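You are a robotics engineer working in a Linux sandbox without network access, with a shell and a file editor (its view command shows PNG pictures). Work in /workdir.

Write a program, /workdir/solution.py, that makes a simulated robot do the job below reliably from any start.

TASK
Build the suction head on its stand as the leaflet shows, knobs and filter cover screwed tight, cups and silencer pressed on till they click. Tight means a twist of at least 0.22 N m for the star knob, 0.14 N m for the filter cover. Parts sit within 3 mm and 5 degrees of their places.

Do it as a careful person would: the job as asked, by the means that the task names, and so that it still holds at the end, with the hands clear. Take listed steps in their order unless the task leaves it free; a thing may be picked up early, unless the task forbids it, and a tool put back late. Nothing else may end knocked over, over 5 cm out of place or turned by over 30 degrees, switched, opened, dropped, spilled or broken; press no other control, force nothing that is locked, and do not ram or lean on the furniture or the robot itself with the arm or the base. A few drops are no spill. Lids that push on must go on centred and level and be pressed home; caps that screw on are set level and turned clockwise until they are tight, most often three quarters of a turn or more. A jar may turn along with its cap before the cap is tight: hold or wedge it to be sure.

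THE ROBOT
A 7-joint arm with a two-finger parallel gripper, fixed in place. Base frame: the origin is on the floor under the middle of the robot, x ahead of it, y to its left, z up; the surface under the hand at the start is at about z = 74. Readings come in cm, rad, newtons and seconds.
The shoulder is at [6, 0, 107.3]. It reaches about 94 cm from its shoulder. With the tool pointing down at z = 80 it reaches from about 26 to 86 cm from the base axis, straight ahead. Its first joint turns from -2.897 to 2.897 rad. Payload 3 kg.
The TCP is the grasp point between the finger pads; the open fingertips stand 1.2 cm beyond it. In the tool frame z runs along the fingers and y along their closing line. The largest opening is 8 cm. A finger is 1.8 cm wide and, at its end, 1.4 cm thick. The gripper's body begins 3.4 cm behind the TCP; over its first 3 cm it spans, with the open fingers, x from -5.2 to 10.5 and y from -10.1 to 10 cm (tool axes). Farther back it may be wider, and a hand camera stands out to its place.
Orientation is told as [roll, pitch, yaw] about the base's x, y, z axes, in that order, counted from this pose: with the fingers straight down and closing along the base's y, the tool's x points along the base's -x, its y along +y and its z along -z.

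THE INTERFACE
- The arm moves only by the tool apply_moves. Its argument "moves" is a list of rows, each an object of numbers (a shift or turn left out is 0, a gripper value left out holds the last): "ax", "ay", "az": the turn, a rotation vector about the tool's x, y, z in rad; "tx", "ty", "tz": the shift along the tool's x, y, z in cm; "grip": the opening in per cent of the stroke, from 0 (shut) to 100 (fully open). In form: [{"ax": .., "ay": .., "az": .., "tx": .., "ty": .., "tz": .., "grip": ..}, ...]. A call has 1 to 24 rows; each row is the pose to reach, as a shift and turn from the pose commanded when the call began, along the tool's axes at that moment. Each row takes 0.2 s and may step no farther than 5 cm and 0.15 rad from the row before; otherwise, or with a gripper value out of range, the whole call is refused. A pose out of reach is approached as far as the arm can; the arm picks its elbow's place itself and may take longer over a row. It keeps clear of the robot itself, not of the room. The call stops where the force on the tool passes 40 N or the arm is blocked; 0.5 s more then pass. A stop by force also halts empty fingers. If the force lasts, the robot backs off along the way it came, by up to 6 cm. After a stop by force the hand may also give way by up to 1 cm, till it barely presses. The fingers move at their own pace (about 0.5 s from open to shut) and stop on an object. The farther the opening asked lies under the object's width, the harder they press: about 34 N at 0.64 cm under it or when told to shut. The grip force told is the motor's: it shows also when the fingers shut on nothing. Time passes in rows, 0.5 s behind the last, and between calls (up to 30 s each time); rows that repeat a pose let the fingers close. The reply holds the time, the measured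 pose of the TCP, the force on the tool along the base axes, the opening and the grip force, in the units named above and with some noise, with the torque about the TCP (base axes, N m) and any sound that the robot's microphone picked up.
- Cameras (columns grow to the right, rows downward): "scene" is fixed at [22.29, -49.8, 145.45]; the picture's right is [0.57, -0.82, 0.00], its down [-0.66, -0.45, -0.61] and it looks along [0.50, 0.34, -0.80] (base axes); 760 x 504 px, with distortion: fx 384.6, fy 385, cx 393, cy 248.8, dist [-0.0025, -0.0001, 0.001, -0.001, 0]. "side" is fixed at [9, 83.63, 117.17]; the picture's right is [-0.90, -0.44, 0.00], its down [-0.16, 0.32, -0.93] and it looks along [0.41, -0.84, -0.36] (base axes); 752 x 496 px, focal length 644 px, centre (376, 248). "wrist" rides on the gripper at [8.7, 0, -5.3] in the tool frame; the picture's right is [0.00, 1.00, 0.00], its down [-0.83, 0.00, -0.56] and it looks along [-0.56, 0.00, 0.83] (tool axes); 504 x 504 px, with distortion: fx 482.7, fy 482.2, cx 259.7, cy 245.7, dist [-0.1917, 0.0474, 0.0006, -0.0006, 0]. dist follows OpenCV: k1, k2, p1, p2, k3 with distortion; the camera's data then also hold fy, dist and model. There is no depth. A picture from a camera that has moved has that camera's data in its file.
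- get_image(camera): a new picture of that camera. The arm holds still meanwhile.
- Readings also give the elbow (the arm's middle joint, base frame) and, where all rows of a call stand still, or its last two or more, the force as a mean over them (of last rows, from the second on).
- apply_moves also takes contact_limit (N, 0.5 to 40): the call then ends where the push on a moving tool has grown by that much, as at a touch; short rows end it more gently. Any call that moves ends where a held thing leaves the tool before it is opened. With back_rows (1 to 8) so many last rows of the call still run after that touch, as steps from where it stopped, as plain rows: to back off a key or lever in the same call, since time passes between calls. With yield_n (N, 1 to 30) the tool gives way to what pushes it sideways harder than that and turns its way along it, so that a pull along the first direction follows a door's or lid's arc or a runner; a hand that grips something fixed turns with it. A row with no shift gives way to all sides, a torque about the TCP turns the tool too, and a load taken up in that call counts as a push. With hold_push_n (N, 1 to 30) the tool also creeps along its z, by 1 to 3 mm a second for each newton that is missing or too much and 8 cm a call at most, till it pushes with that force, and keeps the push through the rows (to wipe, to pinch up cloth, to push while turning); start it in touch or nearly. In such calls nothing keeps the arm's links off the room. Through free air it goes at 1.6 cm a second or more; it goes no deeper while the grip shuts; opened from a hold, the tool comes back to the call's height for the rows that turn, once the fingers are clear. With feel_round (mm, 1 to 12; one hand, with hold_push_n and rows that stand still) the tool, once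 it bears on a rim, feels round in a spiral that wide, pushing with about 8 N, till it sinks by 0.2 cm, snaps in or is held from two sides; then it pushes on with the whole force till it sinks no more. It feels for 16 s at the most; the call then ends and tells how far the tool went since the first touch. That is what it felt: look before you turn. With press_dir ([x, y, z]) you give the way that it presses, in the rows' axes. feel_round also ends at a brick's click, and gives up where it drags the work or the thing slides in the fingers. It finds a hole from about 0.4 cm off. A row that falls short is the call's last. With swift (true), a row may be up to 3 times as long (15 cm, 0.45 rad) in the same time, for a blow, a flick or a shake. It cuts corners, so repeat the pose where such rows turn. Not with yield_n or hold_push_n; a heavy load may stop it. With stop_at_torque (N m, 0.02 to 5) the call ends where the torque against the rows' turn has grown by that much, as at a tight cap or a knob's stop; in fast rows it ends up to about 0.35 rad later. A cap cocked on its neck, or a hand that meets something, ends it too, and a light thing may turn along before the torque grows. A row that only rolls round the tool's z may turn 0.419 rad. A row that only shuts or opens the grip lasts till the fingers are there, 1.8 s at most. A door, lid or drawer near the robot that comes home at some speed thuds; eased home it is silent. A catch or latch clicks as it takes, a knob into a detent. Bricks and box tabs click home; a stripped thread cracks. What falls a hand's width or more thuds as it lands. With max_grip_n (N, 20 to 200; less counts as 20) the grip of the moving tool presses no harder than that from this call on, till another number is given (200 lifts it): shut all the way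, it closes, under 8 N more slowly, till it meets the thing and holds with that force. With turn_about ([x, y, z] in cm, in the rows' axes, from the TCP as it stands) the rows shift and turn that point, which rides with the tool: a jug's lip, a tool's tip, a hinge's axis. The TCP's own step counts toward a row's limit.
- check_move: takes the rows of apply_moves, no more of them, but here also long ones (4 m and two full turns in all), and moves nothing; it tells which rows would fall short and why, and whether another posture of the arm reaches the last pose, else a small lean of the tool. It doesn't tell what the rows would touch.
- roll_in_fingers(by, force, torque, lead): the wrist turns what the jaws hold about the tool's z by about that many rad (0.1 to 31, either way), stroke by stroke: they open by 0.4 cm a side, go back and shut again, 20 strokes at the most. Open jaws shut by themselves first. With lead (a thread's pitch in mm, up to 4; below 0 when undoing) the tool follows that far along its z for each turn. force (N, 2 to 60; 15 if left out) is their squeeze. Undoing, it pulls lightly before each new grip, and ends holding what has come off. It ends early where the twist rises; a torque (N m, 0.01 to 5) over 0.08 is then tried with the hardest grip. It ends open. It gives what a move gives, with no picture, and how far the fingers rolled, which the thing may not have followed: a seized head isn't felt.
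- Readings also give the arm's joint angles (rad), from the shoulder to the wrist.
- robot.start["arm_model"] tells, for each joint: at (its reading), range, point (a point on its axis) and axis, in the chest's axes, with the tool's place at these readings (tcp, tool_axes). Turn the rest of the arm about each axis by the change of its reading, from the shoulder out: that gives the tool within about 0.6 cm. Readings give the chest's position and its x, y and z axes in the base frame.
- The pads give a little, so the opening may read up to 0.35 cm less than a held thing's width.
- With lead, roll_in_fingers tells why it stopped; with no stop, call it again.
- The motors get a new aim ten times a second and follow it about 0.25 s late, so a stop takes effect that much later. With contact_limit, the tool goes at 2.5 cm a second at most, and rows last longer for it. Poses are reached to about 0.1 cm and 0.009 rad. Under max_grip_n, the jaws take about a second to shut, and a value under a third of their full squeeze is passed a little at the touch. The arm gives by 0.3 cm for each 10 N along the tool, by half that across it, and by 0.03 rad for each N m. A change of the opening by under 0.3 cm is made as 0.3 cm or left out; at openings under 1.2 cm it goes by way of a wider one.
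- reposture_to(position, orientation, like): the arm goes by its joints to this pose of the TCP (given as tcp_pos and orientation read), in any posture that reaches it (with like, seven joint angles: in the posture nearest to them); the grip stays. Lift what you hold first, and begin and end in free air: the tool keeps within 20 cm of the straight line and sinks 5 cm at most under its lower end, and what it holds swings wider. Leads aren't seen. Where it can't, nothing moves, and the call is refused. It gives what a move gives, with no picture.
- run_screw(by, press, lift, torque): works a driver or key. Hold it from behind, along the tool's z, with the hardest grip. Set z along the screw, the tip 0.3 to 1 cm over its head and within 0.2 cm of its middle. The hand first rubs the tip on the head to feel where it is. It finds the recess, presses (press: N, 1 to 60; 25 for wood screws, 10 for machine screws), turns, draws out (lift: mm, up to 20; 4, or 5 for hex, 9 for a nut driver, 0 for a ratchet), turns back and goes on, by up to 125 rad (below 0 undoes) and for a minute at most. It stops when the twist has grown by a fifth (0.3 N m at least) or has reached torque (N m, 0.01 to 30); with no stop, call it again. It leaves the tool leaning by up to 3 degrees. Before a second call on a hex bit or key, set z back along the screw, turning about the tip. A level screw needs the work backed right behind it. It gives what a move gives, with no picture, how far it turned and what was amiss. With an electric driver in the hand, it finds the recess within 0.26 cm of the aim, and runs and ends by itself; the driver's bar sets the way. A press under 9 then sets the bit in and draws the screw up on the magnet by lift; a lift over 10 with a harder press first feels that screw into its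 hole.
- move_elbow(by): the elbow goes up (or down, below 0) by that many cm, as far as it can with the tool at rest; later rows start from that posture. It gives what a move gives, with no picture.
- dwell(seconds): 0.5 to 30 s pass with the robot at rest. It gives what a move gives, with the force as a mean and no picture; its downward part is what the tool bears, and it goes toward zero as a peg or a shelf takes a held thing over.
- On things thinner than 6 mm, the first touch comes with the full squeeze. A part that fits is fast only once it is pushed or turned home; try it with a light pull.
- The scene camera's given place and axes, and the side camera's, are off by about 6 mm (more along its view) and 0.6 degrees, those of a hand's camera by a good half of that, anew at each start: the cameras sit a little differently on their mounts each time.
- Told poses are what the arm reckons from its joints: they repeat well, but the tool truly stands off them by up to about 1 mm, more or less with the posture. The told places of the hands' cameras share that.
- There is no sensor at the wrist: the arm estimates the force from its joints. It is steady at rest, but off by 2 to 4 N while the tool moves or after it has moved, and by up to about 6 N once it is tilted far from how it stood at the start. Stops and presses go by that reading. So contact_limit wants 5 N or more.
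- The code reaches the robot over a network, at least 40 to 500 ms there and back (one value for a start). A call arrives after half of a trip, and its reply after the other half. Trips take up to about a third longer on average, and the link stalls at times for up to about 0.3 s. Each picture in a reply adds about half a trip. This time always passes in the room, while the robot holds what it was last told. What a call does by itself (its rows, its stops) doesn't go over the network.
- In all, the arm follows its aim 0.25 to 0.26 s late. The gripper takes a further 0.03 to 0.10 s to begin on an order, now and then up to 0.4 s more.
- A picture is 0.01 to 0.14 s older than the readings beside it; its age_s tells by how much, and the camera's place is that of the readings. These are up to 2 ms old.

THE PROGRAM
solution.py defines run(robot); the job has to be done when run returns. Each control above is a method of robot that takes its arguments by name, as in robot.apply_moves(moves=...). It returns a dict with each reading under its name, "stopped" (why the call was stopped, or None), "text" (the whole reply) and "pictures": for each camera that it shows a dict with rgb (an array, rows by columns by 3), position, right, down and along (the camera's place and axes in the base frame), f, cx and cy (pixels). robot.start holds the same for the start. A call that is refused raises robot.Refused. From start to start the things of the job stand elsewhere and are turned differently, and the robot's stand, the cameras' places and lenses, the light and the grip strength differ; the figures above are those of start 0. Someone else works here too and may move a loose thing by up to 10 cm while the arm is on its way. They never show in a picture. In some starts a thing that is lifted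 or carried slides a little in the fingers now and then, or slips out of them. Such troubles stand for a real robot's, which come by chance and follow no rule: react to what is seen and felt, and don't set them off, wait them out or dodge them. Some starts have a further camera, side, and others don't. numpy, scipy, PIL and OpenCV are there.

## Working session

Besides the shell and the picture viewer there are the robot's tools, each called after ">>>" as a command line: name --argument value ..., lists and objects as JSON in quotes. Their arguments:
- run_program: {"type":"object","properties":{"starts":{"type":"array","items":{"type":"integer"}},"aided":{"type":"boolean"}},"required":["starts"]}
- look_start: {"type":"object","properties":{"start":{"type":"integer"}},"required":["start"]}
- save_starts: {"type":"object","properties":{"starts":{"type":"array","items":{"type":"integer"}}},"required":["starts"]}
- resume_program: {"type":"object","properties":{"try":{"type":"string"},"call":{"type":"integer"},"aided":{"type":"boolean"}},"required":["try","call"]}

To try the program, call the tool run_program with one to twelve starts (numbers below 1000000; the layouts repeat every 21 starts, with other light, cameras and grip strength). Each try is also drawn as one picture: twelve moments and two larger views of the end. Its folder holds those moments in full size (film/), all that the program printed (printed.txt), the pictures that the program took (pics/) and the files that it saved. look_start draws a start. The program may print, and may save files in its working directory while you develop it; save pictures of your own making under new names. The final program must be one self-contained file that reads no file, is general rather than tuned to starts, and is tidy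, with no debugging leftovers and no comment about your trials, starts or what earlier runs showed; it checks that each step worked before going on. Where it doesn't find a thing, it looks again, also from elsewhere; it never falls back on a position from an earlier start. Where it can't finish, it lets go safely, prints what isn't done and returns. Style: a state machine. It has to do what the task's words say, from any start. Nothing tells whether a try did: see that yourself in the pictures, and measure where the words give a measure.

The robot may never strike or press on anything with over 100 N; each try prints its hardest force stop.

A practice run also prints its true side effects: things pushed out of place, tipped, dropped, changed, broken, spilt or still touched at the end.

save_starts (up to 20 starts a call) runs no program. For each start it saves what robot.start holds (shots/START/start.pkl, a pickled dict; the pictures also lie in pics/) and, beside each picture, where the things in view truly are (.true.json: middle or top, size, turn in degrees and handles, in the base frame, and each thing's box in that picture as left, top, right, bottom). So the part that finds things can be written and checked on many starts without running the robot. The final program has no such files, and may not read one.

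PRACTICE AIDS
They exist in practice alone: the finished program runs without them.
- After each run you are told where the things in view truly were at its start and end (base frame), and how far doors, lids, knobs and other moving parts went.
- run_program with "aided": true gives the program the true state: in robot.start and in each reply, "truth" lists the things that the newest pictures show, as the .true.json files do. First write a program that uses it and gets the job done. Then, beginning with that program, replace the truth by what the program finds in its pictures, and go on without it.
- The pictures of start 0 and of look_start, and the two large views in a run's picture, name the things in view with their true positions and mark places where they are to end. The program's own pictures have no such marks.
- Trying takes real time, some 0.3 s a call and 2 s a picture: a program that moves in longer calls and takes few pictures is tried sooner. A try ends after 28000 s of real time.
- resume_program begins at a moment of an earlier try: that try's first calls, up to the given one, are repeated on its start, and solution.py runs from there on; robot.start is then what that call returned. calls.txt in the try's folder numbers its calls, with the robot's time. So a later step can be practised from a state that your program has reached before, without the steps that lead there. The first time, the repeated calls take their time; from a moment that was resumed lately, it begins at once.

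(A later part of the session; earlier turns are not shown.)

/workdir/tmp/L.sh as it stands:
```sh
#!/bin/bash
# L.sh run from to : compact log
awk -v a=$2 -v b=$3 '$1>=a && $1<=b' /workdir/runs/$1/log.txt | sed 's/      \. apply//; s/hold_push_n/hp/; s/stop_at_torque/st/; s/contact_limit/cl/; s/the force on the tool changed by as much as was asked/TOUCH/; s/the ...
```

```bash
cd /workdir; cat src/g_job.py
```

```text
# ---------------------------------------------------------------- the job

CRUISE = TALLEST + 3.0          # height of the TCP over the table while the room is not known
THREAD_PITCH = 0.125
STROKE = 4.4                    # rad that the wrist turns a threaded part at a time
MOST_SETBACKS = 10              # for one seat
MOST_MOVES = 30


def carried_along(tool, before, after):
    """The tool pose that keeps to a part when that goes from one pose to another, with no needless twist."""
    R = turn_onto(before.pose.axis, after.pose.axis)
    if before.kind is ARM:
        twist = wrap(bearing(after.pose.inv.R @ R @ before.pose.R[:, 0]), np.pi)
        R = turn(-twist * after.pose.axis) @ R
    return tool.turned_about(before.middle, R).shifted(after.middle - before.middle)


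class Job:
    """The state machine. Each state does one step, checks it, and returns the next state."""

    def __init__(self, robot):
        self.robot = robot
        self.arm = Arm(robot)
        self.planner = Planner(self.arm)
        self.seats = seats_in_order()
        self.mount, self.white = Pose(), None
        self.stand = self.bench = self.strategy = None
        self.views = []
        self.move = self.held = self.way_out = self.tool = None
        self.setbacks, self.moves = collections.Counter(), collections.Counter()
        self.surveys = self.tries = self.misses = 0
        self.rescued = False

    def run(self):
        state = self.find_stand
        while state:
            try:
                state = state()
            except Exception as trouble:
                print(f"Setback in {state.__name__}: {trouble}")
                if state == self.give_up:
                    break
                self.setbacks[self.seat] += 1
                state = self.recover if self.setbacks[self.seat] < MOST_SETBACKS else self.give_up
        undone = [seat.kind.name for seat in self.seats if not seat.done]
        print("Not done: " + ", ".join(undone) if undone else "The suction head is built.")

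    # ------------------------------------------------------------ means that the states share

    @property
    def seat(self):
        return next((seat for seat in self.seats if not seat.done), None)

    @property
    def loaded(self):
        """Whether the part that was taken is still between the fingers in any way."""
        return bool(self.held) and self.arm.width > 0.2

    @property
    def holding(self):
        """Whether it is held as it should be."""
        return self.loaded and self.held.kind.fills(self.arm.width)

    def room(self):
        return self.bench.room() if self.bench else Room(TABLE_HEIGHT)

    def picture(self):
        picture = self.robot.get_image(camera="wrist")["pictures"]["wrist"]
        return View(picture, self.mount, self.white, Thing(fingers(round(self.arm.width, 1)), self.arm.pose))

    def travel(self, goal, opening=None):
        """Goes to goal through free air, and sets the fingers on the way."""
        way = self.planner.route(self.room(), goal, max(self.arm.width, opening or 0.0), self.held)
        if way is None:
            raise Setback("there is no clear way")
        self.way_out = None
        arrived = self.arm.follow(way, opening)
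        if self.held and not self.holding:
            raise Setback(f"the {self.held.kind.name} has slipped out")
        if not arrived:
            raise Setback(f"the arm fell short ({self.arm.stopped})")
        self.arm.aim = self.arm.pose

    def look(self, target, distance, swing=0.0, lean=0.3, lowest=CRUISE, past=()):
        """Adds a view of target; swing turns the camera off the direction from the robot's shoulder."""
        room, yaw = self.room(), bearing(target - self.planner.kinematics.shoulder) + swing
        goal = self.planner.viewpoint(room, target, distance, yaw, lean, room.level + lowest, past)
        if goal and self.planner.route(room, goal, FULL_OPENING):
            self.travel(goal, FULL_OPENING)
            self.views.append(self.picture())

    def rise(self):
        self.arm.shift(UP * max(0.0, TABLE_HEIGHT + CRUISE - self.arm.pose.p[2]))

    def withdraw(self):
        if self.way_out:
            self.arm.line(Pose(self.arm.aim.R, self.way_out.p), 1.5)
        self.way_out = None

    def let_go(self):
        self.arm.grip(loose_opening(self.held.kind))
        self.held = None

    def miss(self, why):
        """The setback of not getting at the chosen part."""
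        self.bench.missed.append(self.move.part)
        return Setback(why)

    def blockers(self, *left_out):
        return [thing for thing in [self.stand, *self.bench.fitted, *self.bench.loose] if thing not in left_out]

    def seen_at(self, seat, height, views):
        """How much the views look like a seat's part at that height, however it is turned."""
        part, shifts = self.bench.seated(seat, height), flat(lattice(0.15, 0.05))
        views, blockers = best_views(views, part.middle, 4), self.blockers(seat.part, self.bench.carrier(seat))
        yaws = np.arange(0.0, seat.kind.period, 0.12) if seat.kind is KNOB else [0.0]
        return max(slid(part.at(part.pose @ Pose(turn_z(yaw))), views, shifts, blockers)[0] for yaw in yaws)

    def sighted(self, seat, views):
        """The same for the part at any stage of being fastened."""
        return max(self.seen_at(seat, height, views) for height in {seat.rest, seat.home})

    def accept(self, seat, views):
        """Notes that a seat's part has come to rest in it."""
        part = self.bench.seated(seat, seat.rest)
        seat.part = relocated(part, best_views(views, part.middle, 4), 0.3)[1] if seat.kind is ARM else part
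        seat.done = not seat.fastened

    def over_seat(self, seat, height, opening):
        """The clearest tool pose that points straight down at that height over a seat."""
        top, room = self.bench.seated(seat, height).pose.p, self.room()
        tools = [Pose(tool_axes(bearing(self.stand.pose.R[:, 0]) + yaw), top) for yaw in np.arange(12) * np.pi / 6]
        options = [(self.planner.awkwardness(tool), [(tool.back(0.5), opening, None)], tool) for tool in tools]
        for slack in (0.0, 0.25):
            for tool in self.planner.workable(room, options, slack):
                return tool
        raise Setback(f"the hand can't get at the {seat.kind.name}")

    # ------------------------------------------------------------ states: finding things

    def find_stand(self):
        self.rise()
        cameras = [name for name in self.robot.start["pictures"] if name != "wrist"]
        guesses = [stand_guess(View(self.robot.get_image(camera=name)["pictures"][name])) for name in cameras]
        spots = [pose.p for score, pose in sorted(guesses, key=first, reverse=True) if score > 0.3]
        spots += [reach * heading(angle) + TABLE_HEIGHT * UP
                  for reach in (58, 42, 72) for angle in (0.7, 0.3, -0.1, 1.1, -0.5, -0.9)]
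        for spot in spots:
            self.views = []
            self.look(spot + 5.0 * UP, 36.0)
            for score, pose in map(stand_guess, self.views):
                if score > 0.36:
                    self.stand = Thing(STAND, pose)
                    return self.survey
        raise Setback("the stand is nowhere to be seen")

    def survey(self):
        """Looks the table over from above, a little differently each time."""
        self.views, shift = [], 4.0 * np.sin(2.4 * self.surveys)
        for row, x in enumerate((-13.0, 3.0, 19.0)):
            for y in np.linspace(-48.0, 48.0, 6)[::(-1) ** row]:
                self.look(self.stand.pose([x + 0.5 * shift, y + shift, 0.0]), 40.0, swing=0.12 * shift)
        self.surveys += 1
        if len(self.views) < 6:
            raise Setback("the table can't be looked over")
        if self.bench is None:
            self.adjust(0.4)
            self.bench = Bench(self.stand, self.views, self.seats)
        return self.circle_stand

    def adjust(self, height_spread):
        near = [view for view in self.views if view.shows(self.stand.pose([[0.0, 0.0, BEAM_TOP]]))[0]]
        if len(near) < 2:
            raise Setback("too few views show the stand")
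        self.stand, self.mount = calibrate(self.stand, near, height_spread)
        self.white = table_colour(self.stand, near)
        for view in self.views:
            view.pose, view.photo = view.told @ self.mount, Photo(view.photo.rgb, self.white)

    def circle_stand(self):
        facing = bearing(self.stand.pose.R[:, 0]) - bearing(self.stand.pose.p - self.planner.kinematics.shoulder)
        looks = ((0, 5, -1.2, 0.45), (-3, 3, 0.0, -0.2), (0, 5, 1.2, 0.15), (0, 5, 2.2, 0.6), (3, 3, np.pi, -0.1))
        facing += 0.4 * np.sin(2.4 * (self.surveys - 1))
        for x, z, swing, lean in looks:
            self.look(self.stand.pose([x, 0.0, z]), 28.0, facing + swing, lean, lowest=16.0)
        return self.study if self.strategy else self.touch_stand

    def touch_stand(self):
        """Feels how high the beam is, which pins down the camera's place on the hand as well."""
        self.adjust(0.4)
        tools = [Pose(self.stand.pose.R @ tool_axes(yaw), self.stand.pose([0.0, 5.6, BEAM_TOP + FINGERTIP]))
                 for yaw in (np.pi / 2, -np.pi / 2)]
        tool = min(tools, key=self.planner.awkwardness)
        self.travel(tool.back(5.0), 0.0)
        self.way_out = self.arm.aim
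        if not self.arm.land(tool, (2.5, 1.0, -1.0), 6.0, slow=0.06):
            raise Setback("the beam is not where it seemed to be")
        self.stand = self.stand.shifted(UP * (self.arm.pose.p[2] - tool.p[2]))
        self.withdraw()
        self.adjust(0.01)
        self.bench = Bench(self.stand, self.views, self.seats)
        self.strategy = Strategy(self.planner, self.bench)
        return self.study

    def study(self):
        """Finds the parts in the views, with a closer look at those that are in doubt."""
        seat = self.seat
        sighted = self.sighted(seat, self.views) if seat and self.moves[seat] else 0.0
        if seat and sighted < 0.2:
            seat.part, seat.turned = None, 0.0
        self.bench.study(self.views)
        doubts = self.bench.doubts[:8]
        for spot, swing in itertools.product(sorted(doubts, key=bearing), (-0.8, 0.8)):
            self.look(spot, 22.0, swing, lean=0.1, lowest=10.0, past=[self.stand, *self.bench.fitted])
        if doubts:
            self.bench.study(self.views)
        if sighted > LEAST_LIKENESS and not seat.part and self.bench.lacks(seat.kind):
            self.accept(seat, self.views)
        self.views, self.rescued = [], False
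        complete = not any(self.bench.lacks(seat.kind) for seat in self.seats)
        return self.choose if complete or self.surveys >= 3 else self.survey

    # ------------------------------------------------------------ states: moving a part

    def choose(self):
        seat = self.seat
        if seat is None:
            return self.inspect
        self.moves[seat] += 1
        if self.moves[seat] > MOST_MOVES:
            return self.give_up
        self.planner.whim = 0.6 * self.setbacks[seat] + 0.3 * max(0, self.moves[seat] - 4)
        if seat.part:
            return self.screw if seat.twist else self.press
        self.move = None if self.rescued else self.strategy.rescue()
        self.rescued = self.move is None
        self.move = self.move or self.strategy.toward(seat)
        if self.move is None:
            raise Setback(f"no {seat.kind.name} is in sight and within reach")
        return self.approach

    def approach(self):
        """Comes close to the part and looks whether it is still there; at a second try it is felt for anyway."""
        grip = self.move.grip
        self.travel(grip.standoff, grip.opening)
        view, blockers = self.picture(), self.blockers(self.move.part)
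        if view.shows(grip.part.edges(view.pose.p)[0], blockers).mean() > 0.35:
            score, part = relocated(grip.part, [view], 0.7, blockers)
            if score > LEAST_LIKENESS:
                self.move.grip = replace(grip, part=part, tool=carried_along(grip.tool, grip.part, part))
            elif not self.bench.times_missed(self.move.part):
                raise self.miss(f"the {part.kind.name} is not where it was")
        return self.reach_in

    def reach_in(self):
        grip = self.move.grip
        self.way_out = grip.standoff
        self.arm.line(self.way_out)
        self.arm.creep(grip.tool, grip.out, (3.5, 1.5, 0.0), 7.0)
        if gap(self.arm.pose, grip.tool) > 0.5:
            raise self.miss(f"the fingers met something on the way to the {grip.part.kind.name}")
        return self.drag if isinstance(grip, Drag) else self.grasp

    def drag(self):
        """Bears lightly on a part and draws it along the table."""
        arm = self.arm
        bearing_down = dict(hold_push_n=5.0, press_dir=list(-UP @ arm.aim.R))
        if arm.follow([arm.aim] * 8, **bearing_down):
            arm.shift(self.move.grip.pull, 0.35, **bearing_down)
        stuck = arm.stopped
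        arm.shift(0.5 * UP)
        self.way_out = arm.aim.shifted(STANDOFF * self.move.grip.out)
        if stuck:
            raise Setback(f"the {self.move.part.kind.name} has stuck")
        self.withdraw()
        return self.survey

    def grasp(self):
        grip = self.move.grip
        self.arm.grip(0.0)
        self.held = centred(grip.part.placed(self.arm.pose.inv))
        if not self.holding:
            self.held = None
            self.arm.grip(grip.opening)
            raise self.miss(f"the fingers did not get the {grip.part.kind.name} right")
        self.bench.loose.remove(self.move.part)
        self.arm.shift(0.15 * UP)
        self.withdraw()
        if not self.holding:
            raise Setback(f"the {self.held.kind.name} has slipped out")
        return self.carry if self.move.seat else self.park

    def look_at_load(self, view):
        """Finds out how the part sits in the fingers by now."""
        score, self.held = in_hand(self.held, self.arm.pose, view)
        if score < 0.1:
            raise Setback(f"the {self.held.kind.name} sits badly in the fingers")

    def park(self):
        """Sets the held part down on the table."""
        move = self.move
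        spot = move.grip.held.placed(move.down).middle * [1, 1, 0] + self.bench.level * UP
        tool = setting_down(self.held, move.down.R, spot)
        self.travel(tool.shifted(HOVER * UP))
        self.arm.land(tool, (1.2, -0.4), 5.0)
        if not self.holding:
            raise Setback(f"the {self.held.kind.name} has slipped out")
        part = settled(self.held.placed(self.arm.pose), move.tilt, self.bench.level)
        self.let_go()
        self.way_out = self.arm.aim.back(STANDOFF)
        self.withdraw()
        view = self.picture()
        score, part = relocated(part, [view], 2.5)
        if score < LEAST_LIKENESS:
            raise Setback(f"the {part.kind.name} did not stay as it was set down")
        self.bench.loose.append(part if move.tilt % 180 else right_way_round(part, [view]))
        return self.choose

    def carry(self):
        seat = self.move.seat
        rise = seat.entry - seat.rest + HOVER
        tool = self.planner.fitting(self.room(), self.held, self.bench.seated(seat, seat.rest).pose, rise)
        if tool is None:
            raise Setback(f"the {seat.kind.name} can't be fitted as it is held")
        self.travel(tool.shifted(rise * UP))
        self.tries = self.misses = 0
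        return self.align

    def align(self):
        """Brings the held part right over its seat by a picture of both; after a miss it aims a little aside."""
        seat, view = self.move.seat, self.picture()
        self.look_at_load(view)
        load = self.held.placed(self.arm.pose)
        carrier = self.bench.carrier(seat)
        loose = carrier.shape is ARM.shape
        carrier = fit(carrier, [view], [0.1, 0.1, 0.005, 1e-4, 1e-4, 0.04 if loose else 1e-4],
                      (10, 5, 3, 2) if loose else (5, 3, 2), self.blockers(carrier) + [load])
        if seat.carrier:
            seat.carrier.part = carrier
        aside = 0.05 * self.misses * heading(2.4 * self.misses)
        target = Part(seat.kind, carrier.pose @ Pose(p=aside + [seat.x, seat.y, seat.rest]))
        self.tool = carried_along(self.arm.pose, load, target)
        self.way_out = self.tool.shifted((seat.entry - seat.rest + HOVER) * UP)
        self.tries += 1
        if self.tries > 8 or abs(lean_on(self.held)) > MOST_FITTING_LEAN + 0.15:
            raise Setback(f"the {seat.kind.name} does not go on as it is held")
        far = gap(self.arm.pose, self.way_out) > 1.0
        self.arm.line(self.way_out, 1.5)
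        return self.align if far else self.insert

    def insert(self):
        """Lowers the part into its seat. A cross arm that meets something swivels in the grip, so it is looked at."""
        seat, arm = self.move.seat, self.arm
        depth, target = seat.entry - seat.rest, self.tool(self.held.pose.p)

        def height():
            return (arm.pose(self.held.pose.p) - target)[2]

        arm.heard, allowed = "", 0.45 if seat.kind is ARM else min(0.5 * depth, 0.3)
        arm.creep(self.tool, UP, (depth + 1.5, depth + 0.8, depth + 0.25, -0.2), 6.0, self.held.pose.p)
        if self.holding and seat.kind is ARM:
            self.look_at_load(self.picture())
        elif self.holding and height() > allowed:
            arm.follow([arm.aim] * 3, hold_push_n=8.0, feel_round=4.0, press_dir=list(-UP @ arm.aim.R))
            if height() > allowed:
                arm.shift(-height() * UP, 0.15, contact_limit=8.0)
        if not self.holding:
            raise Setback(f"the {seat.kind.name} has slipped out")
        if height() > allowed:
            self.misses += 1
            self.withdraw()
            return self.align
        return self.release

    def release(self):
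        """Lets go of the part and looks whether it sits in its place."""
        seat = self.move.seat
        self.let_go()
        self.withdraw()
        views = [self.picture()]
        if self.seen_at(seat, seat.rest, views) < 0.3:
            raise Setback(f"the {seat.kind.name} is not in its place")
        self.accept(seat, views)
        if seat.clicks and "snap" in self.arm.heard:
            self.finish(seat)
        return self.choose

    # ------------------------------------------------------------ states: fastening

    def finish(self, seat):
        seat.part, seat.done = self.bench.seated(seat, seat.home), True

    def screw(self):
        """Turns a part clockwise until two strokes have found it tight; a second go begins by loosening it."""
        seat, arm = self.seat, self.arm
        opening = loose_opening(seat.kind)
        top = self.bench.seated(seat, seat.rest).pose([0.0, 0.0, seat.kind.hold + 0.2])
        start = Pose(tool_axes(bearing(top - self.planner.kinematics.shoulder) + 3.05), top)
        self.travel(start.back(4.5), opening)
        self.way_out, idle, tight = arm.aim, [], 0
        for loosen in [seat.turned > 0] + [False] * 24:
            tool = start.back(-min(seat.turned * THREAD_PITCH / (2 * np.pi), seat.rest - seat.home))
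            idle.append(arm.moment[2])
            arm.aim = arm.pose
            if not arm.line(tool, 0.5, contact_limit=8.0):
                raise Setback(f"the fingers met something at the {seat.kind.name}")
            idle.append(arm.moment[2])
            if loosen:
                arm.roll(tool, 0.0, STROKE)
                arm.grip(0.0)
                arm.roll(tool, STROKE, 0.0)
            arm.grip(0.0)
            if not seat.kind.fills(arm.width):
                arm.grip(opening)
                raise Setback(f"the {seat.kind.name} is not in its place")
            free = arm.roll(tool, 0.0, STROKE, 0.2, hold_push_n=4.0, stop_at_torque=seat.twist + 0.1)
            tight = 0 if free else tight + self.tighten(np.mean(idle) + seat.twist)
            arm.grip(opening)
            idle.append(arm.moment[2])
            stroke = (bearing(tool.R[:, 1]) - bearing(arm.pose.R[:, 1]) + 0.5) % (2 * np.pi) - 0.5
            seat.turned += stroke - STROKE * loosen
            if tight == 2:
                return self.check_screw
            arm.roll(tool, stroke, 0.0)
        raise Setback(f"the {seat.kind.name} does not get tight")

    def tighten(self, reading):
        """Turns on in small steps; tells whether the torque has grown well past that reading."""
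        twists, most = [], -np.inf
        while len(twists) < 16 and most < reading + 0.22:
            self.arm.follow([self.arm.aim @ Pose(turn_z(0.035))] * 2)
            twists.append(self.arm.moment[2])
            most = max(most, np.mean(twists[-4:])) if len(twists) >= 4 else most
        return most > reading + 0.12

    def check_screw(self):
        """Makes sure that the part has gone down its thread, rather than jammed on it."""
        seat = self.seat
        self.withdraw()
        if seat.turned / (2 * np.pi) < 0.7 * (seat.rest - seat.home) / THREAD_PITCH:
            views = [self.picture()]
            if self.seen_at(seat, seat.home, views) < self.seen_at(seat, seat.rest, views):
                raise Setback(f"the {seat.kind.name} has jammed")
        self.finish(seat)
        return self.choose

    def press(self):
        """Presses a part on with the shut fingertips until it clicks, or is felt to be home already."""
        seat = self.seat
        tool = self.over_seat(seat, seat.rest + seat.kind.shape.corners[:, 2].max() + FINGERTIP, 0.0)
        self.travel(tool.back(2.5), 0.0)
        self.way_out, self.arm.heard = self.arm.aim, ""
        for force in (24.0, 33.0):
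            if "snap" not in self.arm.heard:
                self.arm.line(tool.back(0.8), 0.5)
                self.arm.creep(tool, UP, (0.4, -2.0), force)
        depth = (tool.p - self.arm.pose.p)[2]
        self.withdraw()
        if "snap" not in self.arm.heard and not 0.08 < depth < 0.6:
            raise Setback(f"the {seat.kind.name} did not click")
        self.finish(seat)
        return self.choose

    # ------------------------------------------------------------ states: ending and starting over

    def inspect(self):
        """Looks whether the parts that hold all the others are still in their places."""
        self.views = []
        for swing in (-1.0, 0.0, 1.0):
            self.look(self.stand.pose([0.0, 0.0, 11.0]), 32.0, swing, lean=0.0, lowest=24.0)
        for seat in self.seats:
            if seat.fastened and self.views and self.seen_at(seat, seat.home, self.views) < 0.2:
                seat.done = False
                raise Setback(f"the {seat.kind.name} is no longer in its place")
        return None

    def recover(self):
        """Backs away, puts back what it holds, and has a fresh look."""
        self.withdraw()
        if self.held:
            self.arm.grip(0.0)
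        self.unwind()
        if self.loaded:
            self.put_back()
        self.held = None
        return self.survey if self.stand else self.find_stand

    def unwind(self):
        """Rises and takes an easy posture, if the arm has come into another one."""
        if np.abs(self.planner.postures([self.arm.pose])[0] - self.arm.joints).max() > 1.2:
            self.rise()
            yaw = bearing(self.arm.pose.p)
            home = Pose(tool_axes(yaw), 50.0 * heading(yaw) + (TABLE_HEIGHT + CRUISE + 10.0) * UP)
            self.arm.reposture(home, self.planner.postures([home])[0][0])

    def put_back(self):
        """Sets the held part down where it was taken."""
        grip = self.move.grip
        self.travel(grip.standoff)
        self.way_out = self.arm.aim
        self.arm.creep(grip.tool, grip.out, (3.5, 1.5, 0.0), 5.0)
        self.let_go()
        self.withdraw()

    def give_up(self):
        """Leaves the hand empty and clear of everything."""
        self.withdraw()
        if self.loaded:
            try:
                self.put_back()
            except Setback:
                self.way_out = self.arm.aim
                self.arm.shift((self.bench.level - self.arm.aim.p[2]) * UP, 0.5, contact_limit=5.0)
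                self.let_go()
                self.withdraw()
        return None


def run(robot):
    Job(robot).run()
```

```bash
cd /workdir; cat src/f_plan.py
```

```text
# ---------------------------------------------------------------- keeping clear

STANDOFF = 7.5
HOVER = 3.0
PICK_LEANS = (0.0, 0.15, -0.15, 0.3, -0.3, -0.42, -0.48, -0.53, 0.45, 0.6, 0.75, 0.85, 0.92)
TOUCH_LEANS = PICK_LEANS + (0.97, 1.04, 1.12, 1.2)
MOST_FITTING_LEAN = 0.35
MOST_SKEW = 0.8                 # rad off square at which closing pads still swing a slender part into line
SLENDER = (SPRING, EJECTOR, FILTER, SILENCER)


@functools.lru_cache(200)
def hand_rims(opening):
    """Points along the hand's edges, in the tool frame."""
    return np.vstack([points for box in fingers(opening).solids for points in (box.corners, box.lines[0])]
                     + [points for box in HAND_BODY.solids for points in (box.corners, box.lines[0][::3])])


class Room:
    """What is in the hand's way: the table, the boards on it, and a cloud of points on everything else."""

    FAR = 3.0

    def __init__(self, level, boards=(), cloud=np.zeros((0, 3))):
        self.level, self.boards, self.cloud = level, boards, cloud

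    def near(self, point, radius=32.0):
        near = np.hypot(self.cloud[:, 0] - point[0], self.cloud[:, 1] - point[1]) < radius
        return Room(self.level, [board for board in self.boards if board.off_board(point) < radius], self.cloud[near])

    def headroom(self, points):
        """How far the lowest of points lies above the table or a board."""
        heights = points[:, 2] - self.level
        low = heights < heights.min() + BOARD_TOP
        for board in self.boards:
            over = board.off_board(points[low]) < 0.2
            if over.any():
                heights = np.append(heights, points[low][over, 2].min() - self.level - BOARD_TOP)
        return heights.min()

    def gap_to(self, part):
        return part.shape.nearest(part.pose.inv(self.cloud), self.FAR)

    def clearance(self, pose, opening, load=None):
        """The least gap in cm between the room and the hand, with its load (a part in the tool frame)."""
        opening = round(opening, 1)
        least = min(self.FAR, self.headroom(pose(hand_rims(opening))) + 0.3)
        local = pose.inv(self.cloud)
        for shape in (fingers(opening), HAND_BODY):
            least = min(least, shape.nearest(local, least))
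        if load:
            lowest = self.headroom((pose @ load.pose)(load.shape.corners))
            least = min(least, 0.4 + min(lowest, load.shape.nearest(load.pose.inv(local), least)))
        return least

    def arm_clearance(self, points, axes):
        """The same for the wrist and forearm, from the joints' points and axes."""
        elbow, wrist, last = points[3], points[5], points[6]
        balls = [wrist, last, wrist + 7.0 * axes[5], wrist - 7.0 * axes[5], *np.linspace(elbow, wrist, 5)[:-1]]
        high = self.cloud[self.cloud[:, 2] > min(ball[2] for ball in balls) - 10.0]
        return min(np.linalg.norm(high - ball, axis=1).min(initial=ball[2] - self.level) for ball in balls) - 6.5


def centred(held):
    """A part in the tool frame after the pads have closed on it."""
    contact = pinch(held)
    pose = held.pose.turned_about(contact, turn_onto(held.pose.axis, held.pose.axis * [1, 0, 1]))
    return held.at(pose.shifted([0.0, -contact[1], 0.0]))


@dataclass
class Grip:
    """A way to take a part; the hand comes and goes at slant to its own axis."""

    part: Part
    tool: Pose
    opening: float
    slant: float = 0.0

    def held(self):
        return centred(self.part.placed(self.tool.inv))

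    @property
    def out(self):
        return self.tool.R @ [np.sin(self.slant), 0.0, -np.cos(self.slant)]

    @property
    def standoff(self):
        return self.tool.shifted(STANDOFF * self.out)

    @property
    def way(self):
        poses = [self.tool.shifted(distance * self.out + 0.15 * UP) for distance in (2.0, 4.5, STANDOFF)]
        closing = [(self.tool, opening, None) for opening in (self.opening, self.part.kind.width)]
        return closing + [(pose, self.opening, self.held) for pose in poses]

    def depths(self):
        """For each mm of the part's band, how far it lies inside the rim of the pads; the deepest first."""
        held, kind = self.held, self.part.kind
        x, _, z = (pinch(held) + np.outer(np.arange(*kind.band, 0.1) + 0.05 - kind.hold, held.pose.axis)).T
        return np.sort(np.min([0.75 - np.abs(x), z + 0.7, FINGERTIP - 0.1 - z], axis=0))[::-1]

    @property
    def bite(self):
        """Above 0 if the pads bear on enough of the part."""
        return self.depths[4]

    @property
    def play(self):
        """How far the open hand stays from the part itself."""
        own = self.tool.inv(np.vstack([self.part.skin() - distance * self.out for distance in (0.0, 1.0, 2.0)]))
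        return min(HAND_BODY.distance(own).min(), fingers(self.opening).distance(own).min())


def lean_on(held):
    """The tool's lean when the held part is upright."""
    return np.arctan2(held.pose.axis[0], -held.pose.axis[2])


def loose_opening(kind):
    return kind.width + 0.8


def styled_grip(part, post, room, side, yaw, roll, lean, along, across, margin, slant):
    """A grip with the hand clear of the table: (cost, grip).

    side and yaw count from the part's axis and roll is about it; along and across shift the TCP;
    margin is the play of each finger."""
    kind, axis = part.kind, part.pose.axis
    yaw += side + bearing(axis)
    R = turn(roll * (heading(yaw) if part.standing else axis)) @ tool_axes(yaw, lean)
    skew, foot, opening = abs(axis @ R[:, 1]), part.pose([post, 0.0, 0.0]), round(kind.width + 2 * margin, 1)
    tool = Pose(R, foot + (kind.hold + along) * axis + across * np.cross(R[:, 1], axis))
    tool = tool.shifted(UP * max(0.0, 0.15 - room.headroom(tool(hand_rims(opening)))))
    nearest = foot + axis * (axis @ (tool.p - foot))
    grip = Grip(part, tool.shifted(R[:, 1] * (R[:, 1] @ (nearest - tool.p))), opening, slant)
    shallow = max(0.0, 1.0 - 0.1 * (grip.depths > 0).sum())
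    return 0.8 * abs(along) + abs(across + slant) + 2.0 * (shallow + abs(0.7 - margin) + abs(R[2, 1]) + skew), grip


def handles(part):
    """The part with each end that may count as its top, and each place at which it can be taken."""
    ends = [end for end in (part, part.flipped()) if end.pose.axis[2] > -0.99] if part.kind.two_way else [part]
    return list(itertools.product(ends, part.kind.posts))


def plain_grips(part, room):
    """The usual ways to close the pads on a part: (cost, grip)."""
    if part.standing:
        turns, alongs = [(side, 0.0) for side in np.arange(24) * np.pi / 12], (0.0, 0.3)
    else:
        turns, alongs = itertools.product((0.0, np.pi), (0.0, 0.25, -0.25)), (0.0, 0.3, 0.6, -0.5)
    styles = itertools.product(turns, handles(part), PICK_LEANS, alongs, (0.7, 0.4))
    return [styled_grip(end, post, room, side, 0.0, roll, lean, along, 0.0, margin, 0.0)
            for (side, roll), (end, post), lean, along, margin in styles]


@dataclass
class Drag(Grip):
    """A way to set the shut fingertips on top of a part and to drag it along the table by pull."""

    pull: np.ndarray = None

    @property
    def way(self):
        load, poses = self.part.placed(self.tool.inv), [self.tool.shifted(step / 5 * self.pull) for step in range(6)]
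        off = [(pose.shifted(distance * self.out), 0.0, None)
               for distance in (2.0, 4.5, STANDOFF) for pose in (poses[-1], poses[0])]
        return [(self.tool, 0.0, None)] + [(pose, 0.0, load) for pose in poses[1:]] + off


def touches(part, room, across):
    """Tool poses with the shut fingertips' lowest edge on a part's top, across it if asked: (cost, pose, lean)."""
    skin, along, found = part.skin(), heading(bearing(part.pose.axis)), []
    ridge = skin[skin[:, 2] > skin[:, 2].max() - 0.08]
    spare = max(0.5 * np.ptp(ridge @ along) - 0.4, 0.0)
    for yaw, lean, shift in itertools.product(np.arange(48) * np.pi / 24, TOUCH_LEANS, {0.0, spare, -spare}):
        R, spot = tool_axes(yaw, lean), ridge.mean(0) + shift * (heading(yaw) if part.standing else along)
        tool = Pose(R, spot + 0.1 * UP - R @ [-0.9 * np.sign(lean), 0.0, FINGERTIP])
        clearance = 0.0 if across and abs(heading(yaw) @ along) < 0.35 else room.clearance(tool, 0.0)
        if clearance > 0.05:
            found.append((abs(lean) + abs(shift) + 6.0 * max(0.0, 0.5 - clearance), tool, lean))
    return found


def settled(part, tilt, level):
    """A part after it has come to rest at that tilt."""
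    axis = np.cos(np.radians(tilt)) * UP + np.sin(np.radians(tilt)) * heading(bearing(part.pose.axis))
    return resting(part.kind, turn_onto(part.pose.axis, axis) @ part.pose.R, part.middle, level)


def rest(held, tilt):
    """The best lean of the tool for setting the held part down at that tilt: (cost, lean), or None."""
    return resting_lean(held.kind, round(lean_on(held), 2), *held.pose.p[[0, 2]].round(2), tilt)


@functools.lru_cache(4000)
def resting_lean(kind, upright, x, z, tilt):
    """A part may be let go a little off its tilt; one that is to lie on its side may even be a little head down."""
    held = Part(kind, Pose(tool_axes(0.0, upright).T, [x, 0.0, z]))
    sole = kind.shape.corners[kind.shape.corners[:, 2] < 0.01, 1].max()
    under = 0.4 * np.arctan2(sole, kind.shape.middle[2]) if tilt == 0 else 0.4
    over = max(under, np.radians(108 - tilt)) if tilt else under
    offs = np.concatenate([np.arange(0.0, over, 0.03), -np.arange(0.03, under, 0.03)])
    for off, way in itertools.product(sorted(offs, key=abs), (1, -1)):
        lean = upright + way * (np.radians(tilt) + off)
        if abs(lean) < 1.2:
            tool = setting_down(held, tool_axes(0.0, lean), np.zeros(3))
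            if tool(hand_rims(FULL_OPENING))[:, 2].min() > 0.1:
                return 1.5 * abs(off) / under, lean
    return None


def setting_down(held, R, spot):
    """The tool pose with axes R at which the held part touches the table at spot."""
    return resting(held.kind, R @ held.pose.R, spot, spot[2]).pose @ held.pose.inv


class Planner:
    """Finds tool poses and ways that the arm reaches and that keep clear of a room."""

    def __init__(self, arm):
        self.arm = arm
        self.kinematics = Kinematics(arm.robot.start)
        self.random = np.random.default_rng(0)
        self.whim = 0.0         # how much chance may add to an option's cost, so that a failure is not repeated

    def postures(self, poses, seed=None):
        """Joint angles for the poses, and how much room each leaves to the joints' ends (below 0: hardly in reach).

        A pose that is only reached with the forearm twisted round counts as just below 0."""
        R, p = np.array([pose.R for pose in poses]), np.array([pose.p for pose in poses])
        q, ease = self.eased(R, p, self.kinematics.easy_posture(R, p) if seed is None else np.array(seed))
        for twist in (2.2, -2.2) if seed is None else ():
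            hard = np.flatnonzero((ease < -0.03) & (np.linalg.norm(p[:, :2], axis=1) < 65.0))
            if len(hard):
                other, spare = self.eased(R[hard], p[hard], self.kinematics.easy_posture(R[hard], p[hard], twist))
                q[hard[spare > 0.1]], ease[hard[spare > 0.1]] = other[spare > 0.1], -0.02
        return q, ease

    def eased(self, R, p, seed):
        q, reached = self.kinematics.solve(R, p, seed)
        ease = np.minimum(q - self.kinematics.low, self.kinematics.high - q)
        ease[:, 3] += np.where(q[:, 3] < 1.5, -0.35, 0.05)
        hand = np.stack([p + R @ point for point in ([0, 0, 0], [11, 0, -6], [0, 10, -7], [0, -10, -7])], 1)
        off_trunk = np.linalg.norm((hand - self.kinematics.shoulder)[..., :2], axis=2).min(1) > 16.0
        return q, np.where(reached & off_trunk, ease.min(1) - 0.15, -1.0)

    def arm_clearance(self, room, q):
        _, _, points, axes = self.kinematics.forward(q[None])
        return room.arm_clearance(points[0], axes[0])

    def awkwardness(self, tool):
        """How far the camera is turned from facing away from the robot, in rad."""
        return abs(wrap(bearing(tool.R[:, 1]) - np.pi / 2 - bearing(tool.p - self.kinematics.shoulder)))

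    def workable(self, room, options, slack=0.0):
        """Of options (cost, way, answer), the answers whose way is clear and in reach, the good ones first.

        A way is a list of (tool pose, opening, load) that begins at the tightest place; slack cuts the margins."""
        options = [(cost + self.whim * self.random.random(), way, answer) for cost, way, answer in options]
        options.sort(key=first)
        for start in range(0, len(options), 60):
            batch, passed = options[start:start + 60], []
            q, ease = self.postures([way[i][0] for _, way, _ in batch for i in (0, -1)])
            for (cost, way, answer), joints, spare in zip(batch, q[::2], ease.reshape(-1, 2).min(1)):
                least = Room.FAR if spare > -0.4 * slack else 0.0
                for step in way:
                    least = min(least, room.clearance(*step)) if least > 0.3 - slack else least
                if least > 0.3 - slack:
                    passed.append((cost + 1.5 * max(0.0, 1.2 - least) + 2.0 * max(0.0, 0.3 - spare), joints, answer))
            passed.sort(key=first)
            yield from (answer for _, joints, answer in passed if self.arm_clearance(room, joints) > 0.5)

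    def fittest(self, room, maker, styles, known):
        """The best of these grip styles and the known ones, with the least flaws first: (flaws, style, grip)."""
        tried = [maker(*style) for style in styles]
        _, ease = self.postures([pose for _, grip in tried for pose in (grip.tool, grip.standoff)])
        worst, scored = known[-1][0] if known else np.inf, []
        for style, (cost, grip), spare in zip(styles, tried, ease.reshape(-1, 2).min(1)):
            lacks = np.maximum([0.3 - 7.0 * spare, 0.5 - 10.0 * grip.bite, 2.0 - 10.0 * grip.out[2]], 0.0)
            flaws = 0.05 * cost + lacks @ lacks
            for step in grip.way:
                flaws += max(0.0, 1.0 - 2.3 * room.clearance(*step)) ** 2 if flaws < worst else 0.0
            flaws += max(0.0, 2.0 - 7.0 * grip.play) ** 2 if flaws < worst else 0.0
            scored.append((flaws, style, grip))
        return sorted(known + scored, key=first)[:40]

    def cramped_grips(self, part, room):
        """Grips on a part that is hard to get at, bred by differential evolution from each side: (cost, grip)."""
        yaw = np.pi / 4 if part.standing else MOST_SKEW * (part.kind in SLENDER)
        roll = 0.2 * (part.kind is not ARM) if part.standing else 0.35
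        low, high = np.array([[-yaw, -roll, -0.75, -2.4, -0.9, 0.25, -1.2], [yaw, roll, 1.05, 1.0, 0.9, 1.5, 1.2]])
        near, broods = room.near(part.middle, 15.0), []
        sides = np.arange(0, 2 * np.pi, np.pi / 2 if part.standing else np.pi)
        for (end, post), side in itertools.product(handles(part)[:len(part.kind.posts)], sides):
            maker = functools.partial(styled_grip, end, post, near, side)
            broods.append((self.fittest(room, maker, self.random.uniform(low, high, (400, 7)), []), maker))
        for keep in [8] * 12 + [2] * 12 + [1] * 50:
            broods = sorted(broods, key=lambda brood: brood[0][0][0])[:keep]
            for best, maker in broods:
                a, b, c = self.random.choice([style for _, style, _ in best], (3, 80))
                styles = self.random.normal(a + self.random.uniform(0.4, 1.2, (80, 1)) * (b - c), 0.004 * (high - low))
                best[:] = self.fittest(room, maker, np.clip(styles, low, high), best)
        return [(10.0 * flaws, grip) for flaws, _, grip in broods[0][0]]

    def picks(self, room, part, price=lambda held: 0.0, cramped=False):
        """The workable grips on a part; price(held) adds to their cost, or rules them out with None."""
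        options, room, slack = [], room.near(part.middle, 40.0), 0.25 * cramped
        grips = self.cramped_grips(part, room) if cramped else plain_grips(part, room.near(part.middle, 15.0))
        for cost, grip in grips:
            extra = price(grip.held) if grip.bite > -0.3 * slack else None
            if extra is not None:
                options.append((cost + extra + 0.15 * self.awkwardness(grip.tool), grip.way, grip))
        return (grip for grip in self.workable(room, options, slack) if grip.play > 0.15)

    def fitting(self, room, held, target, rise):
        """A tool pose that holds a part at target and can come down to it from rise, or None."""
        options = []
        for yaw in np.arange(0, 2 * np.pi, np.pi if held.kind is ARM else np.pi / 12):
            tool = target @ Pose(turn_z(yaw)) @ held.pose.inv
            way = [(tool.shifted(height * UP), loose_opening(held.kind), None) for height in (0.0, rise)]
            options.append((0.3 * self.awkwardness(tool), way, tool))
        return next(self.workable(room, options), None)

    def parkings(self, room, held, tilt, spots):
        """The tool poses that set a part down at that tilt on one of spots."""
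        options, found = [], rest(held, tilt)
        for (rank, spot), yaw in itertools.product(enumerate(spots if found else ()), np.arange(12) * np.pi / 6):
            tool, opening = setting_down(held, tool_axes(yaw, found[1]), spot), loose_opening(held.kind)
            way = [(tool, opening, None), (tool.back(STANDOFF), opening, None)]
            way[1:1] = [(tool.shifted(height * UP), opening, held) for height in (HOVER, STANDOFF)]
            part = held.placed(tool)
            askew = angle_between(part.pose.axis, spot * [1, 1, 0]) if tilt % 180 else 0.0
            if room.gap_to(part) > 1.5:
                options.append((0.3 * rank + 0.6 * self.awkwardness(tool) + askew, way, tool))
        return self.workable(room, options)

    def viewpoint(self, room, target, distance, yaw, lean, lowest, blockers):
        """A tool pose near that yaw and lean from which the camera looks past the blockers at target, or None."""
        turns = sorted(itertools.product(np.arange(-12, 12) * np.pi / 12, np.arange(-0.3, 0.91, 0.15)),
                       key=lambda way: 0.4 * abs(way[0]) + abs(way[1] - lean))
        poses, around = [], target + flat(lattice(0.7, 0.7))
        for swing, tip in turns:
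            R = tool_axes(yaw + swing, tip)
            p = target - R @ (LENS + distance * SIGHT_LINE)
            poses.append(Pose(R, p - R @ SIGHT_LINE * min(0.0, p[2] - lowest) / (R @ SIGHT_LINE)[2]))
        for some in (poses[:20], poses[20:]):
            for pose, q, ease in zip(some, *self.postures(some)):
                if (ease > 0.1 and not any(blocker.hides(around, pose(LENS)).any() for blocker in blockers)
                        and min(room.clearance(pose, FULL_OPENING), self.arm_clearance(room, q)) > 2.0):
                    return pose
        return None

    def ascent(self, foot, q, height, clear):
        """A pose at that height which can be reached from foot in a clear line, with its joint angles; or None.

        The best line takes the wrist out or in if it is near the shoulder or far from it."""
        rise, out = max(0.0, height - foot.p[2]), (foot.back(21.0).p - self.kinematics.shoulder) * [1, 1, 0]
        wanting = np.clip(np.linalg.norm(out), 30.0, 58.0) - np.linalg.norm(out)
        best, across = unit(out) * np.clip(wanting, -0.5 * rise, 0.4 * rise), 0.5 * rise * np.cross(unit(out), UP)
        for aside in (best, 0.0, -foot.axis * [1, 1, 0] * min(rise, 15.0), best + across, best - across):
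            top = foot.shifted(rise * UP + aside)
            if clear(between(foot, top)):
                (q_top,), (ease,) = self.postures([top], [q])
                if ease > -0.5 or not rise:
                    return top, q_top
        return None

    def route(self, room, goal, opening, load=None):
        """Poses that lead to goal: up, across by the joints, and down, as low as is clear; or None."""
        def clear(poses):
            needs = [min(margin, 0.4 * min(gap(pose, start), gap(pose, goal)) - 0.3) for pose in poses]
            return all(need < 0 or room.clearance(pose, opening, load) > need for pose, need in zip(poses, needs))

        start, ((q_goal,), (ease,)) = self.arm.aim, self.postures([goal])
        for margin, height in itertools.product((2.5, 1.0, 0.2), room.level + np.array([0, 10, 15, 20, 25, 32, 40])):
            ends = self.ascent(start, self.arm.joints, height, clear), self.ascent(goal, q_goal, height, clear)
            if ease < -0.5 or not all(ends):
                continue
            (up, q_up), (over, q_over) = ends
            q = q_up + np.outer(np.linspace(0, 1, 120), q_over - q_up)
            R, p, _, _ = self.kinematics.forward(q)
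            across, q_across = [up], []
            for i in range(1, len(q) - 1):
                if len(between(across[-1], Pose(R[i + 1], p[i + 1]))) > 1:
                    across.append(Pose(R[i], p[i]))
                    q_across.append(q[i])
            way = []
            for pose in [*across, over, goal]:
                way += between(way[-1] if way else start, pose)
            if clear(way) and all(self.arm_clearance(room, q) > 0.5 for q in q_across):
                return way
        return None


@dataclass
class Move:
    """A part to be dragged, or taken with a grip and brought to a seat or set down at a tilt, with the tool at down."""

    part: Part
    grip: Grip
    seat: Seat = None
    tilt: float = 0.0
    down: Pose = None


def price_of_fitting(held):
    """What it costs to fit a part that is held like this, or None if that won't do."""
    lean, bar = lean_on(held), abs(bearing(held.pose.p))
    if abs(lean) <= MOST_FITTING_LEAN and (held.kind is not ARM or bar < 1.05):
        return 3.0 * abs(lean) + bar * (held.kind is ARM)
    return None


def price_of_resting(tilt, held):
    """The same for setting it down at that tilt."""
    found = rest(held, tilt)
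    return found and found[0] + 0.5 * abs(lean_on(held)) * (tilt == 0)


class Strategy:
    """Chooses the next move."""

    def __init__(self, planner, bench):
        self.planner, self.bench = planner, bench
        self.used = collections.Counter()       # how often each chancy means has been tried on each kind of part

    def room_without(self, part):
        return self.bench.room([other for other in self.bench.loose if other is not part])

    def to_seat(self, part, seat):
        """The move that brings a part straight to its seat, or None."""
        room, target = self.room_without(part), self.bench.seated(seat, seat.rest).pose
        for grip in itertools.islice(self.planner.picks(room, part, price_of_fitting), 20):
            if self.planner.fitting(room, grip.held, target, seat.entry - seat.rest + HOVER):
                return Move(part, grip, seat)
        return None

    def parking(self, room, held, tilt, spots):
        """A tool pose that sets a part down so that it can be set upright from there, or None."""
        upright = functools.partial(price_of_resting, 0)
        for tool in itertools.islice(self.planner.parkings(room, held, tilt, spots), 20):
            if tilt in (0, 180) or any(self.planner.picks(room, settled(held.placed(tool), tilt, room.level), upright)):
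                return tool
        return None

    def to_table(self, part, cramped=False, shun=None):
        """The move that sets a part down in the open, as near to upright as can be, or None."""
        room, spots = self.room_without(part), self.bench.parking_spots(part, shun)
        tilts = [tilt for tilt in part.kind.tilts if tilt < np.degrees(part.tilt) + 35]
        for tilt in tilts[-1:] if cramped else tilts:
            grips = self.planner.picks(room, part, functools.partial(price_of_resting, tilt), cramped)
            for grip in itertools.islice(grips, 3):
                down = self.parking(room, grip.held, tilt, spots)
                if down:
                    return Move(part, grip, tilt=tilt, down=down)
        return None

    def drags(self, room, part, anyhow=False):
        """The workable ways to drag a part toward the open; unless anyhow, only those that don't roll or topple it."""
        if np.ptp(part.skin()[:, 2]) > 2.3 and not anyhow:
            return iter(())
        lengthwise, space, cells = not (part.standing or anyhow), self.bench.space(part), self.bench.plan.cells
        angles = np.add.outer((0.0, np.pi), (0.0, 0.5, -0.5)).ravel() if lengthwise else np.arange(12) * np.pi / 6
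        pulls = [length * heading(bearing(part.pose.axis) + angle) for angle in angles for length in (5.0, 8.0)]
        gains = space[cells(part.middle + pulls)] - space[cells(part.middle)]
        options = []
        for cost, tool, lean in touches(part, room.near(part.middle, 15.0), lengthwise):
            for i, steep in itertools.product(np.flatnonzero(gains > 0.5), (0.5, 0.0)):
                drag = Drag(part, tool, 0.0, steep * lean, pulls[i])
                options.append((cost - 0.5 * gains[i] - steep + 0.15 * self.planner.awkwardness(tool), drag.way, drag))
        return self.planner.workable(room.near(part.middle, 40.0), options, 0.25)

    def dragging(self, part, anyhow=False):
        return next((Move(part, drag) for drag in self.drags(self.room_without(part), part, anyhow)), None)

    def making_room(self, part, grips):
        """The move that takes a neighbour out of the way of one of these grips on a part, or None."""
        others = {other: Room(0.0, (), other.skin()) for other in self.bench.loose if other is not part}
        crowds = [[other for other, room in others.items() if min(room.clearance(*step) for step in grip.way) < 0.35]
                  for grip in itertools.islice(grips, 30)]
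        for other in dict.fromkeys(itertools.chain(*sorted(crowds, key=len))):
            move = self.to_table(other, False, part.middle) or self.to_table(other, True, part.middle)
            if move:
                return move
        return None

    def freeing(self, parts):
        """The surest move that helps to bring one of the parts into the open, or None. Chancy means take turns."""
        bare, picks = self.bench.room([]), self.planner.picks
        sure = (self.to_table, lambda part: self.making_room(part, picks(bare, part)))
        chancy = (lambda part: self.dragging(part) or self.making_room(part, self.drags(bare, part)),
                  lambda part: self.to_table(part, True) or self.making_room(part, picks(bare, part, cramped=True)),
                  lambda part: self.dragging(part, True))
        for move in filter(None, (means(part) for means in sure for part in parts)):
            return move
        for rank, part in sorted(itertools.product(range(len(chancy)), parts),
                                 key=lambda option: option[0] + 0.6 * self.used[option[0], option[1].kind]):
            move = chancy[rank](part)
            if move:
                self.used[rank, part.kind] += move.part is part
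                return move
        return None

    def rescue(self):
        """The move that fetches a part which the finished head would shut in, or None."""
        room = self.bench.room(self.bench.finished_head())
        return self.freeing([part for part in self.bench.loose if part.kind is not ARM
                             and self.bench.stand.off_board(part.middle) < 20.0
                             and not any(self.planner.picks(room, part))])

    def toward(self, seat):
        """The next move toward filling a seat, or None."""
        parts = sorted((part for part in self.bench.loose if part.kind is seat.kind),
                       key=lambda part: (self.bench.times_missed(part) + (part in self.bench.guesses),
                                         self.bench.stand.off_board(part.middle)))
        return next(filter(None, (self.to_seat(part, seat) for part in parts)), None) or self.freeing(parts)
```

```bash
cd /workdir; bash tmp/L.sh 032_start113 325 350; echo; grep -n "force on the tool passed\|40 N\|passed" runs/032_start115/log.txt | head; grep -n -i "force" runs/032_start115/calls.txt | grep -v "changed" | head
```

```text
 325 1 [51.88 41.28 86.74] F [2. 0. 0.] Mz 0.24 w 2.67 g 0 
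 326 3 [52.02 41.28 90.42] F [ 1. -1. -0.] Mz -0.01 w 2.67 g 0 
 327 seen_at silencer 3.6 0.89
 327 CHOOSE cpu 114 mem 316
 327 PRESS 
 328 3 [52.01 41.29 90.78] F [2. 1. 1.] Mz 0.04 w 0.00 g 30 
 329 4 [51.98 41.28 88.97] F [ 3. 0. -1.] Mz -0.01 w 0.00 g 30 
 330 3 {'cl': 24.0} [51.98 41.27 88.64] F [ 3. -0. 0.] Mz 0.16 w 0.00 g 30 
 331 17 {'cl': 24.0} [51.99 41.28 88.14] F [1. 1. 4.] Mz 0.09 w 0.00 g 31 row 14: TOUCH heard: snap
 332 2 [51.95 41.18 90.7 ] F [ 0. 0. -0.] Mz 0.09 w 0.00 g 31 
 332 CHOOSE cpu 114 mem 316
 332 >> cross arm [60.21 34.12 77.12] t0 to seat yaw/lean [-0.42 0.3 ] open 2.4 slant 0.00 skew -0.00 at [ 0.74 -14.42 3.09]
 332 APPROACH 
 333 12 [68.34 35.14 85.52] F [-0. -0. 1.] Mz -0.01 w 2.40 g 0 
 334 relocated 0.79 cross arm [60.23 34.06 77.12] t0 moved [ 0.03 -0.06 0. ] 
 334 REACH_IN 
 335 1 [68.47 35.16 85.49] F [0. 1. 2.] Mz 0.14 w 2.40 g 0 
 336 8 {'cl': 7.0} [67.42 35.67 81.65] F [ 1. -1. 1.] Mz -0.13 w 2.40 g 0 
 337 14 {'cl': 7.0} [66.81 35.96 79.79] F [1. 0. 2.] Mz 0.13 w 2.40 g 0 
 338 11 {'cl': 7.0} [66.44 36.07 78.37] F [ 1. 2. -0.] Mz 0.11 w 2.40 g 0 
 338 GRASP 
 339 1 [66.35 36.09 78.41] F [2. 3. 2.] Mz 0.13 w 0.97 g 39 
 340 1 [66.33 36.04 78.41] F [ 2. 2. -2.] Mz 0.20 w 0.97 g 39 
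 341 5 [68.51 35.15 85.51] F [ 1. 2. -3.] Mz 0.13 w 0.97 g 39 
 341 CARRY 
 342 6 [60.82 41.67 90.7 ] F [ 2. -0. -2.] Mz 0.12 w 0.97 g 38 
 342 ALIGN 
 343 in_hand 0.68 cross arm foot [ 1.79 -3.67 6.71] change [-1.49 0.67 1.12] [-0.06 -0.33 0.12] 
 343 !!! align Setback('the cross arm does not go on as it is held') 
 343 RECOVER 
 344 1 [60.84 41.65 90.69] F [ 2. -0. -2.] Mz 0.13 w 0.97 g 39 
 345 1 [60.84 41.65 90.69] F [ 2. -0. -2.] Mz 0.11 w 0.97 g 39 
 346 8 [68.48 35.13 85.51] F [ 0. -1. -2.] Mz 0.14 w 0.97 g 39 
 347 9 {'cl': 5.0} [67.55 35.61 82.37] F [ 3. -1. -1.] Mz 0.13 w 0.97 g 39 row 9: TOUCH
 348 1 [67.48 35.67 82.4 ] F [2. 0. 0.] Mz 0.01 w 1.77 g 0 
 349 3 [68.41 35.11 85.59] F [1. 0. 0.] Mz -0.02 w 1.77 g 0 
 349 SURVEY 
 350 12 [ 70.87 -0.83 107.05] F [0. 1. 2.] Mz 0.08 w 8.00 g 0 

297: 260  464.1       . apply 1  [65.82  8.5  84.65] F [ 1. -4.  1.] Mz -0.05 w 4.42 g 0 q [-0.2  0.5  0.3  2.  -0.3  0.7 -1.6] row 1: the force on the tool passed its limit at 40 N (the readings are from after the stop)
469: 378  666.6       . feel irst touch: [-0.12, -0.01, -0.21] | chest position: [-0.02, -0.01, 107.3] | chest axes: [[1.0, -0.0001, 0.0], [0.0001, 1.0, 0.0], [0.0, 0.0, 1.0]] | stops so far: 1, the hardest at 40 N | stopped in row 3: it sank and bears again, or is held from two sides; the commanded pose is now the measured one
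727: 607 1076.2       . feel e first touch: [-0.09, 0.03, 0.0] | chest position: [-0.02, -0.01, 107.3] | chest axes: [[1.0, -0.0001, 0.0], [0.0001, 1.0, 0.0], [0.0, 0.0, 1.0]] | stops so far: 1, the hardest at 40 N | stopped in row 3: it sank and bears again, or is held from two sides; the commanded pose is now the measured one
1037: 810 1455.2       . feel first touch: [-0.08, -0.06, 0.02] | chest position: [-0.02, -0.01, 107.3] | chest axes: [[1.0, -0.0001, 0.0], [0.0001, 1.0, 0.0], [0.0, 0.0, 1.0]] | stops so far: 1, the hardest at 40 N | stopped in row 3: it sank and bears again, or is held from two sides; the commanded pose is now the measured one
1076: 835 1495.7       . feel e the first touch: [-0.04, -0.02, -0.79] | chest position: [-0.02, -0.01, 107.3] | chest axes: [[1.0, 0.0, 0.0], [0.0, 1.0, 0.0], [0.0, 0.0, 1.0]] | stops so far: 1, the hardest at 40 N | stopped in row 3: it sank and bears again, or is held from two sides; the commanded pose is now the measured one
1115: 860 1542.5       . feel first touch: [-0.13, 0.22, -0.77] | chest position: [-0.02, -0.01, 107.3] | chest axes: [[1.0, 0.0, 0.0001], [0.0, 1.0, 0.0], [-0.0001, 0.0, 1.0]] | stops so far: 1, the hardest at 40 N | stopped in row 3: it sank and bears again, or is held from two sides; the commanded pose is now the measured one
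```

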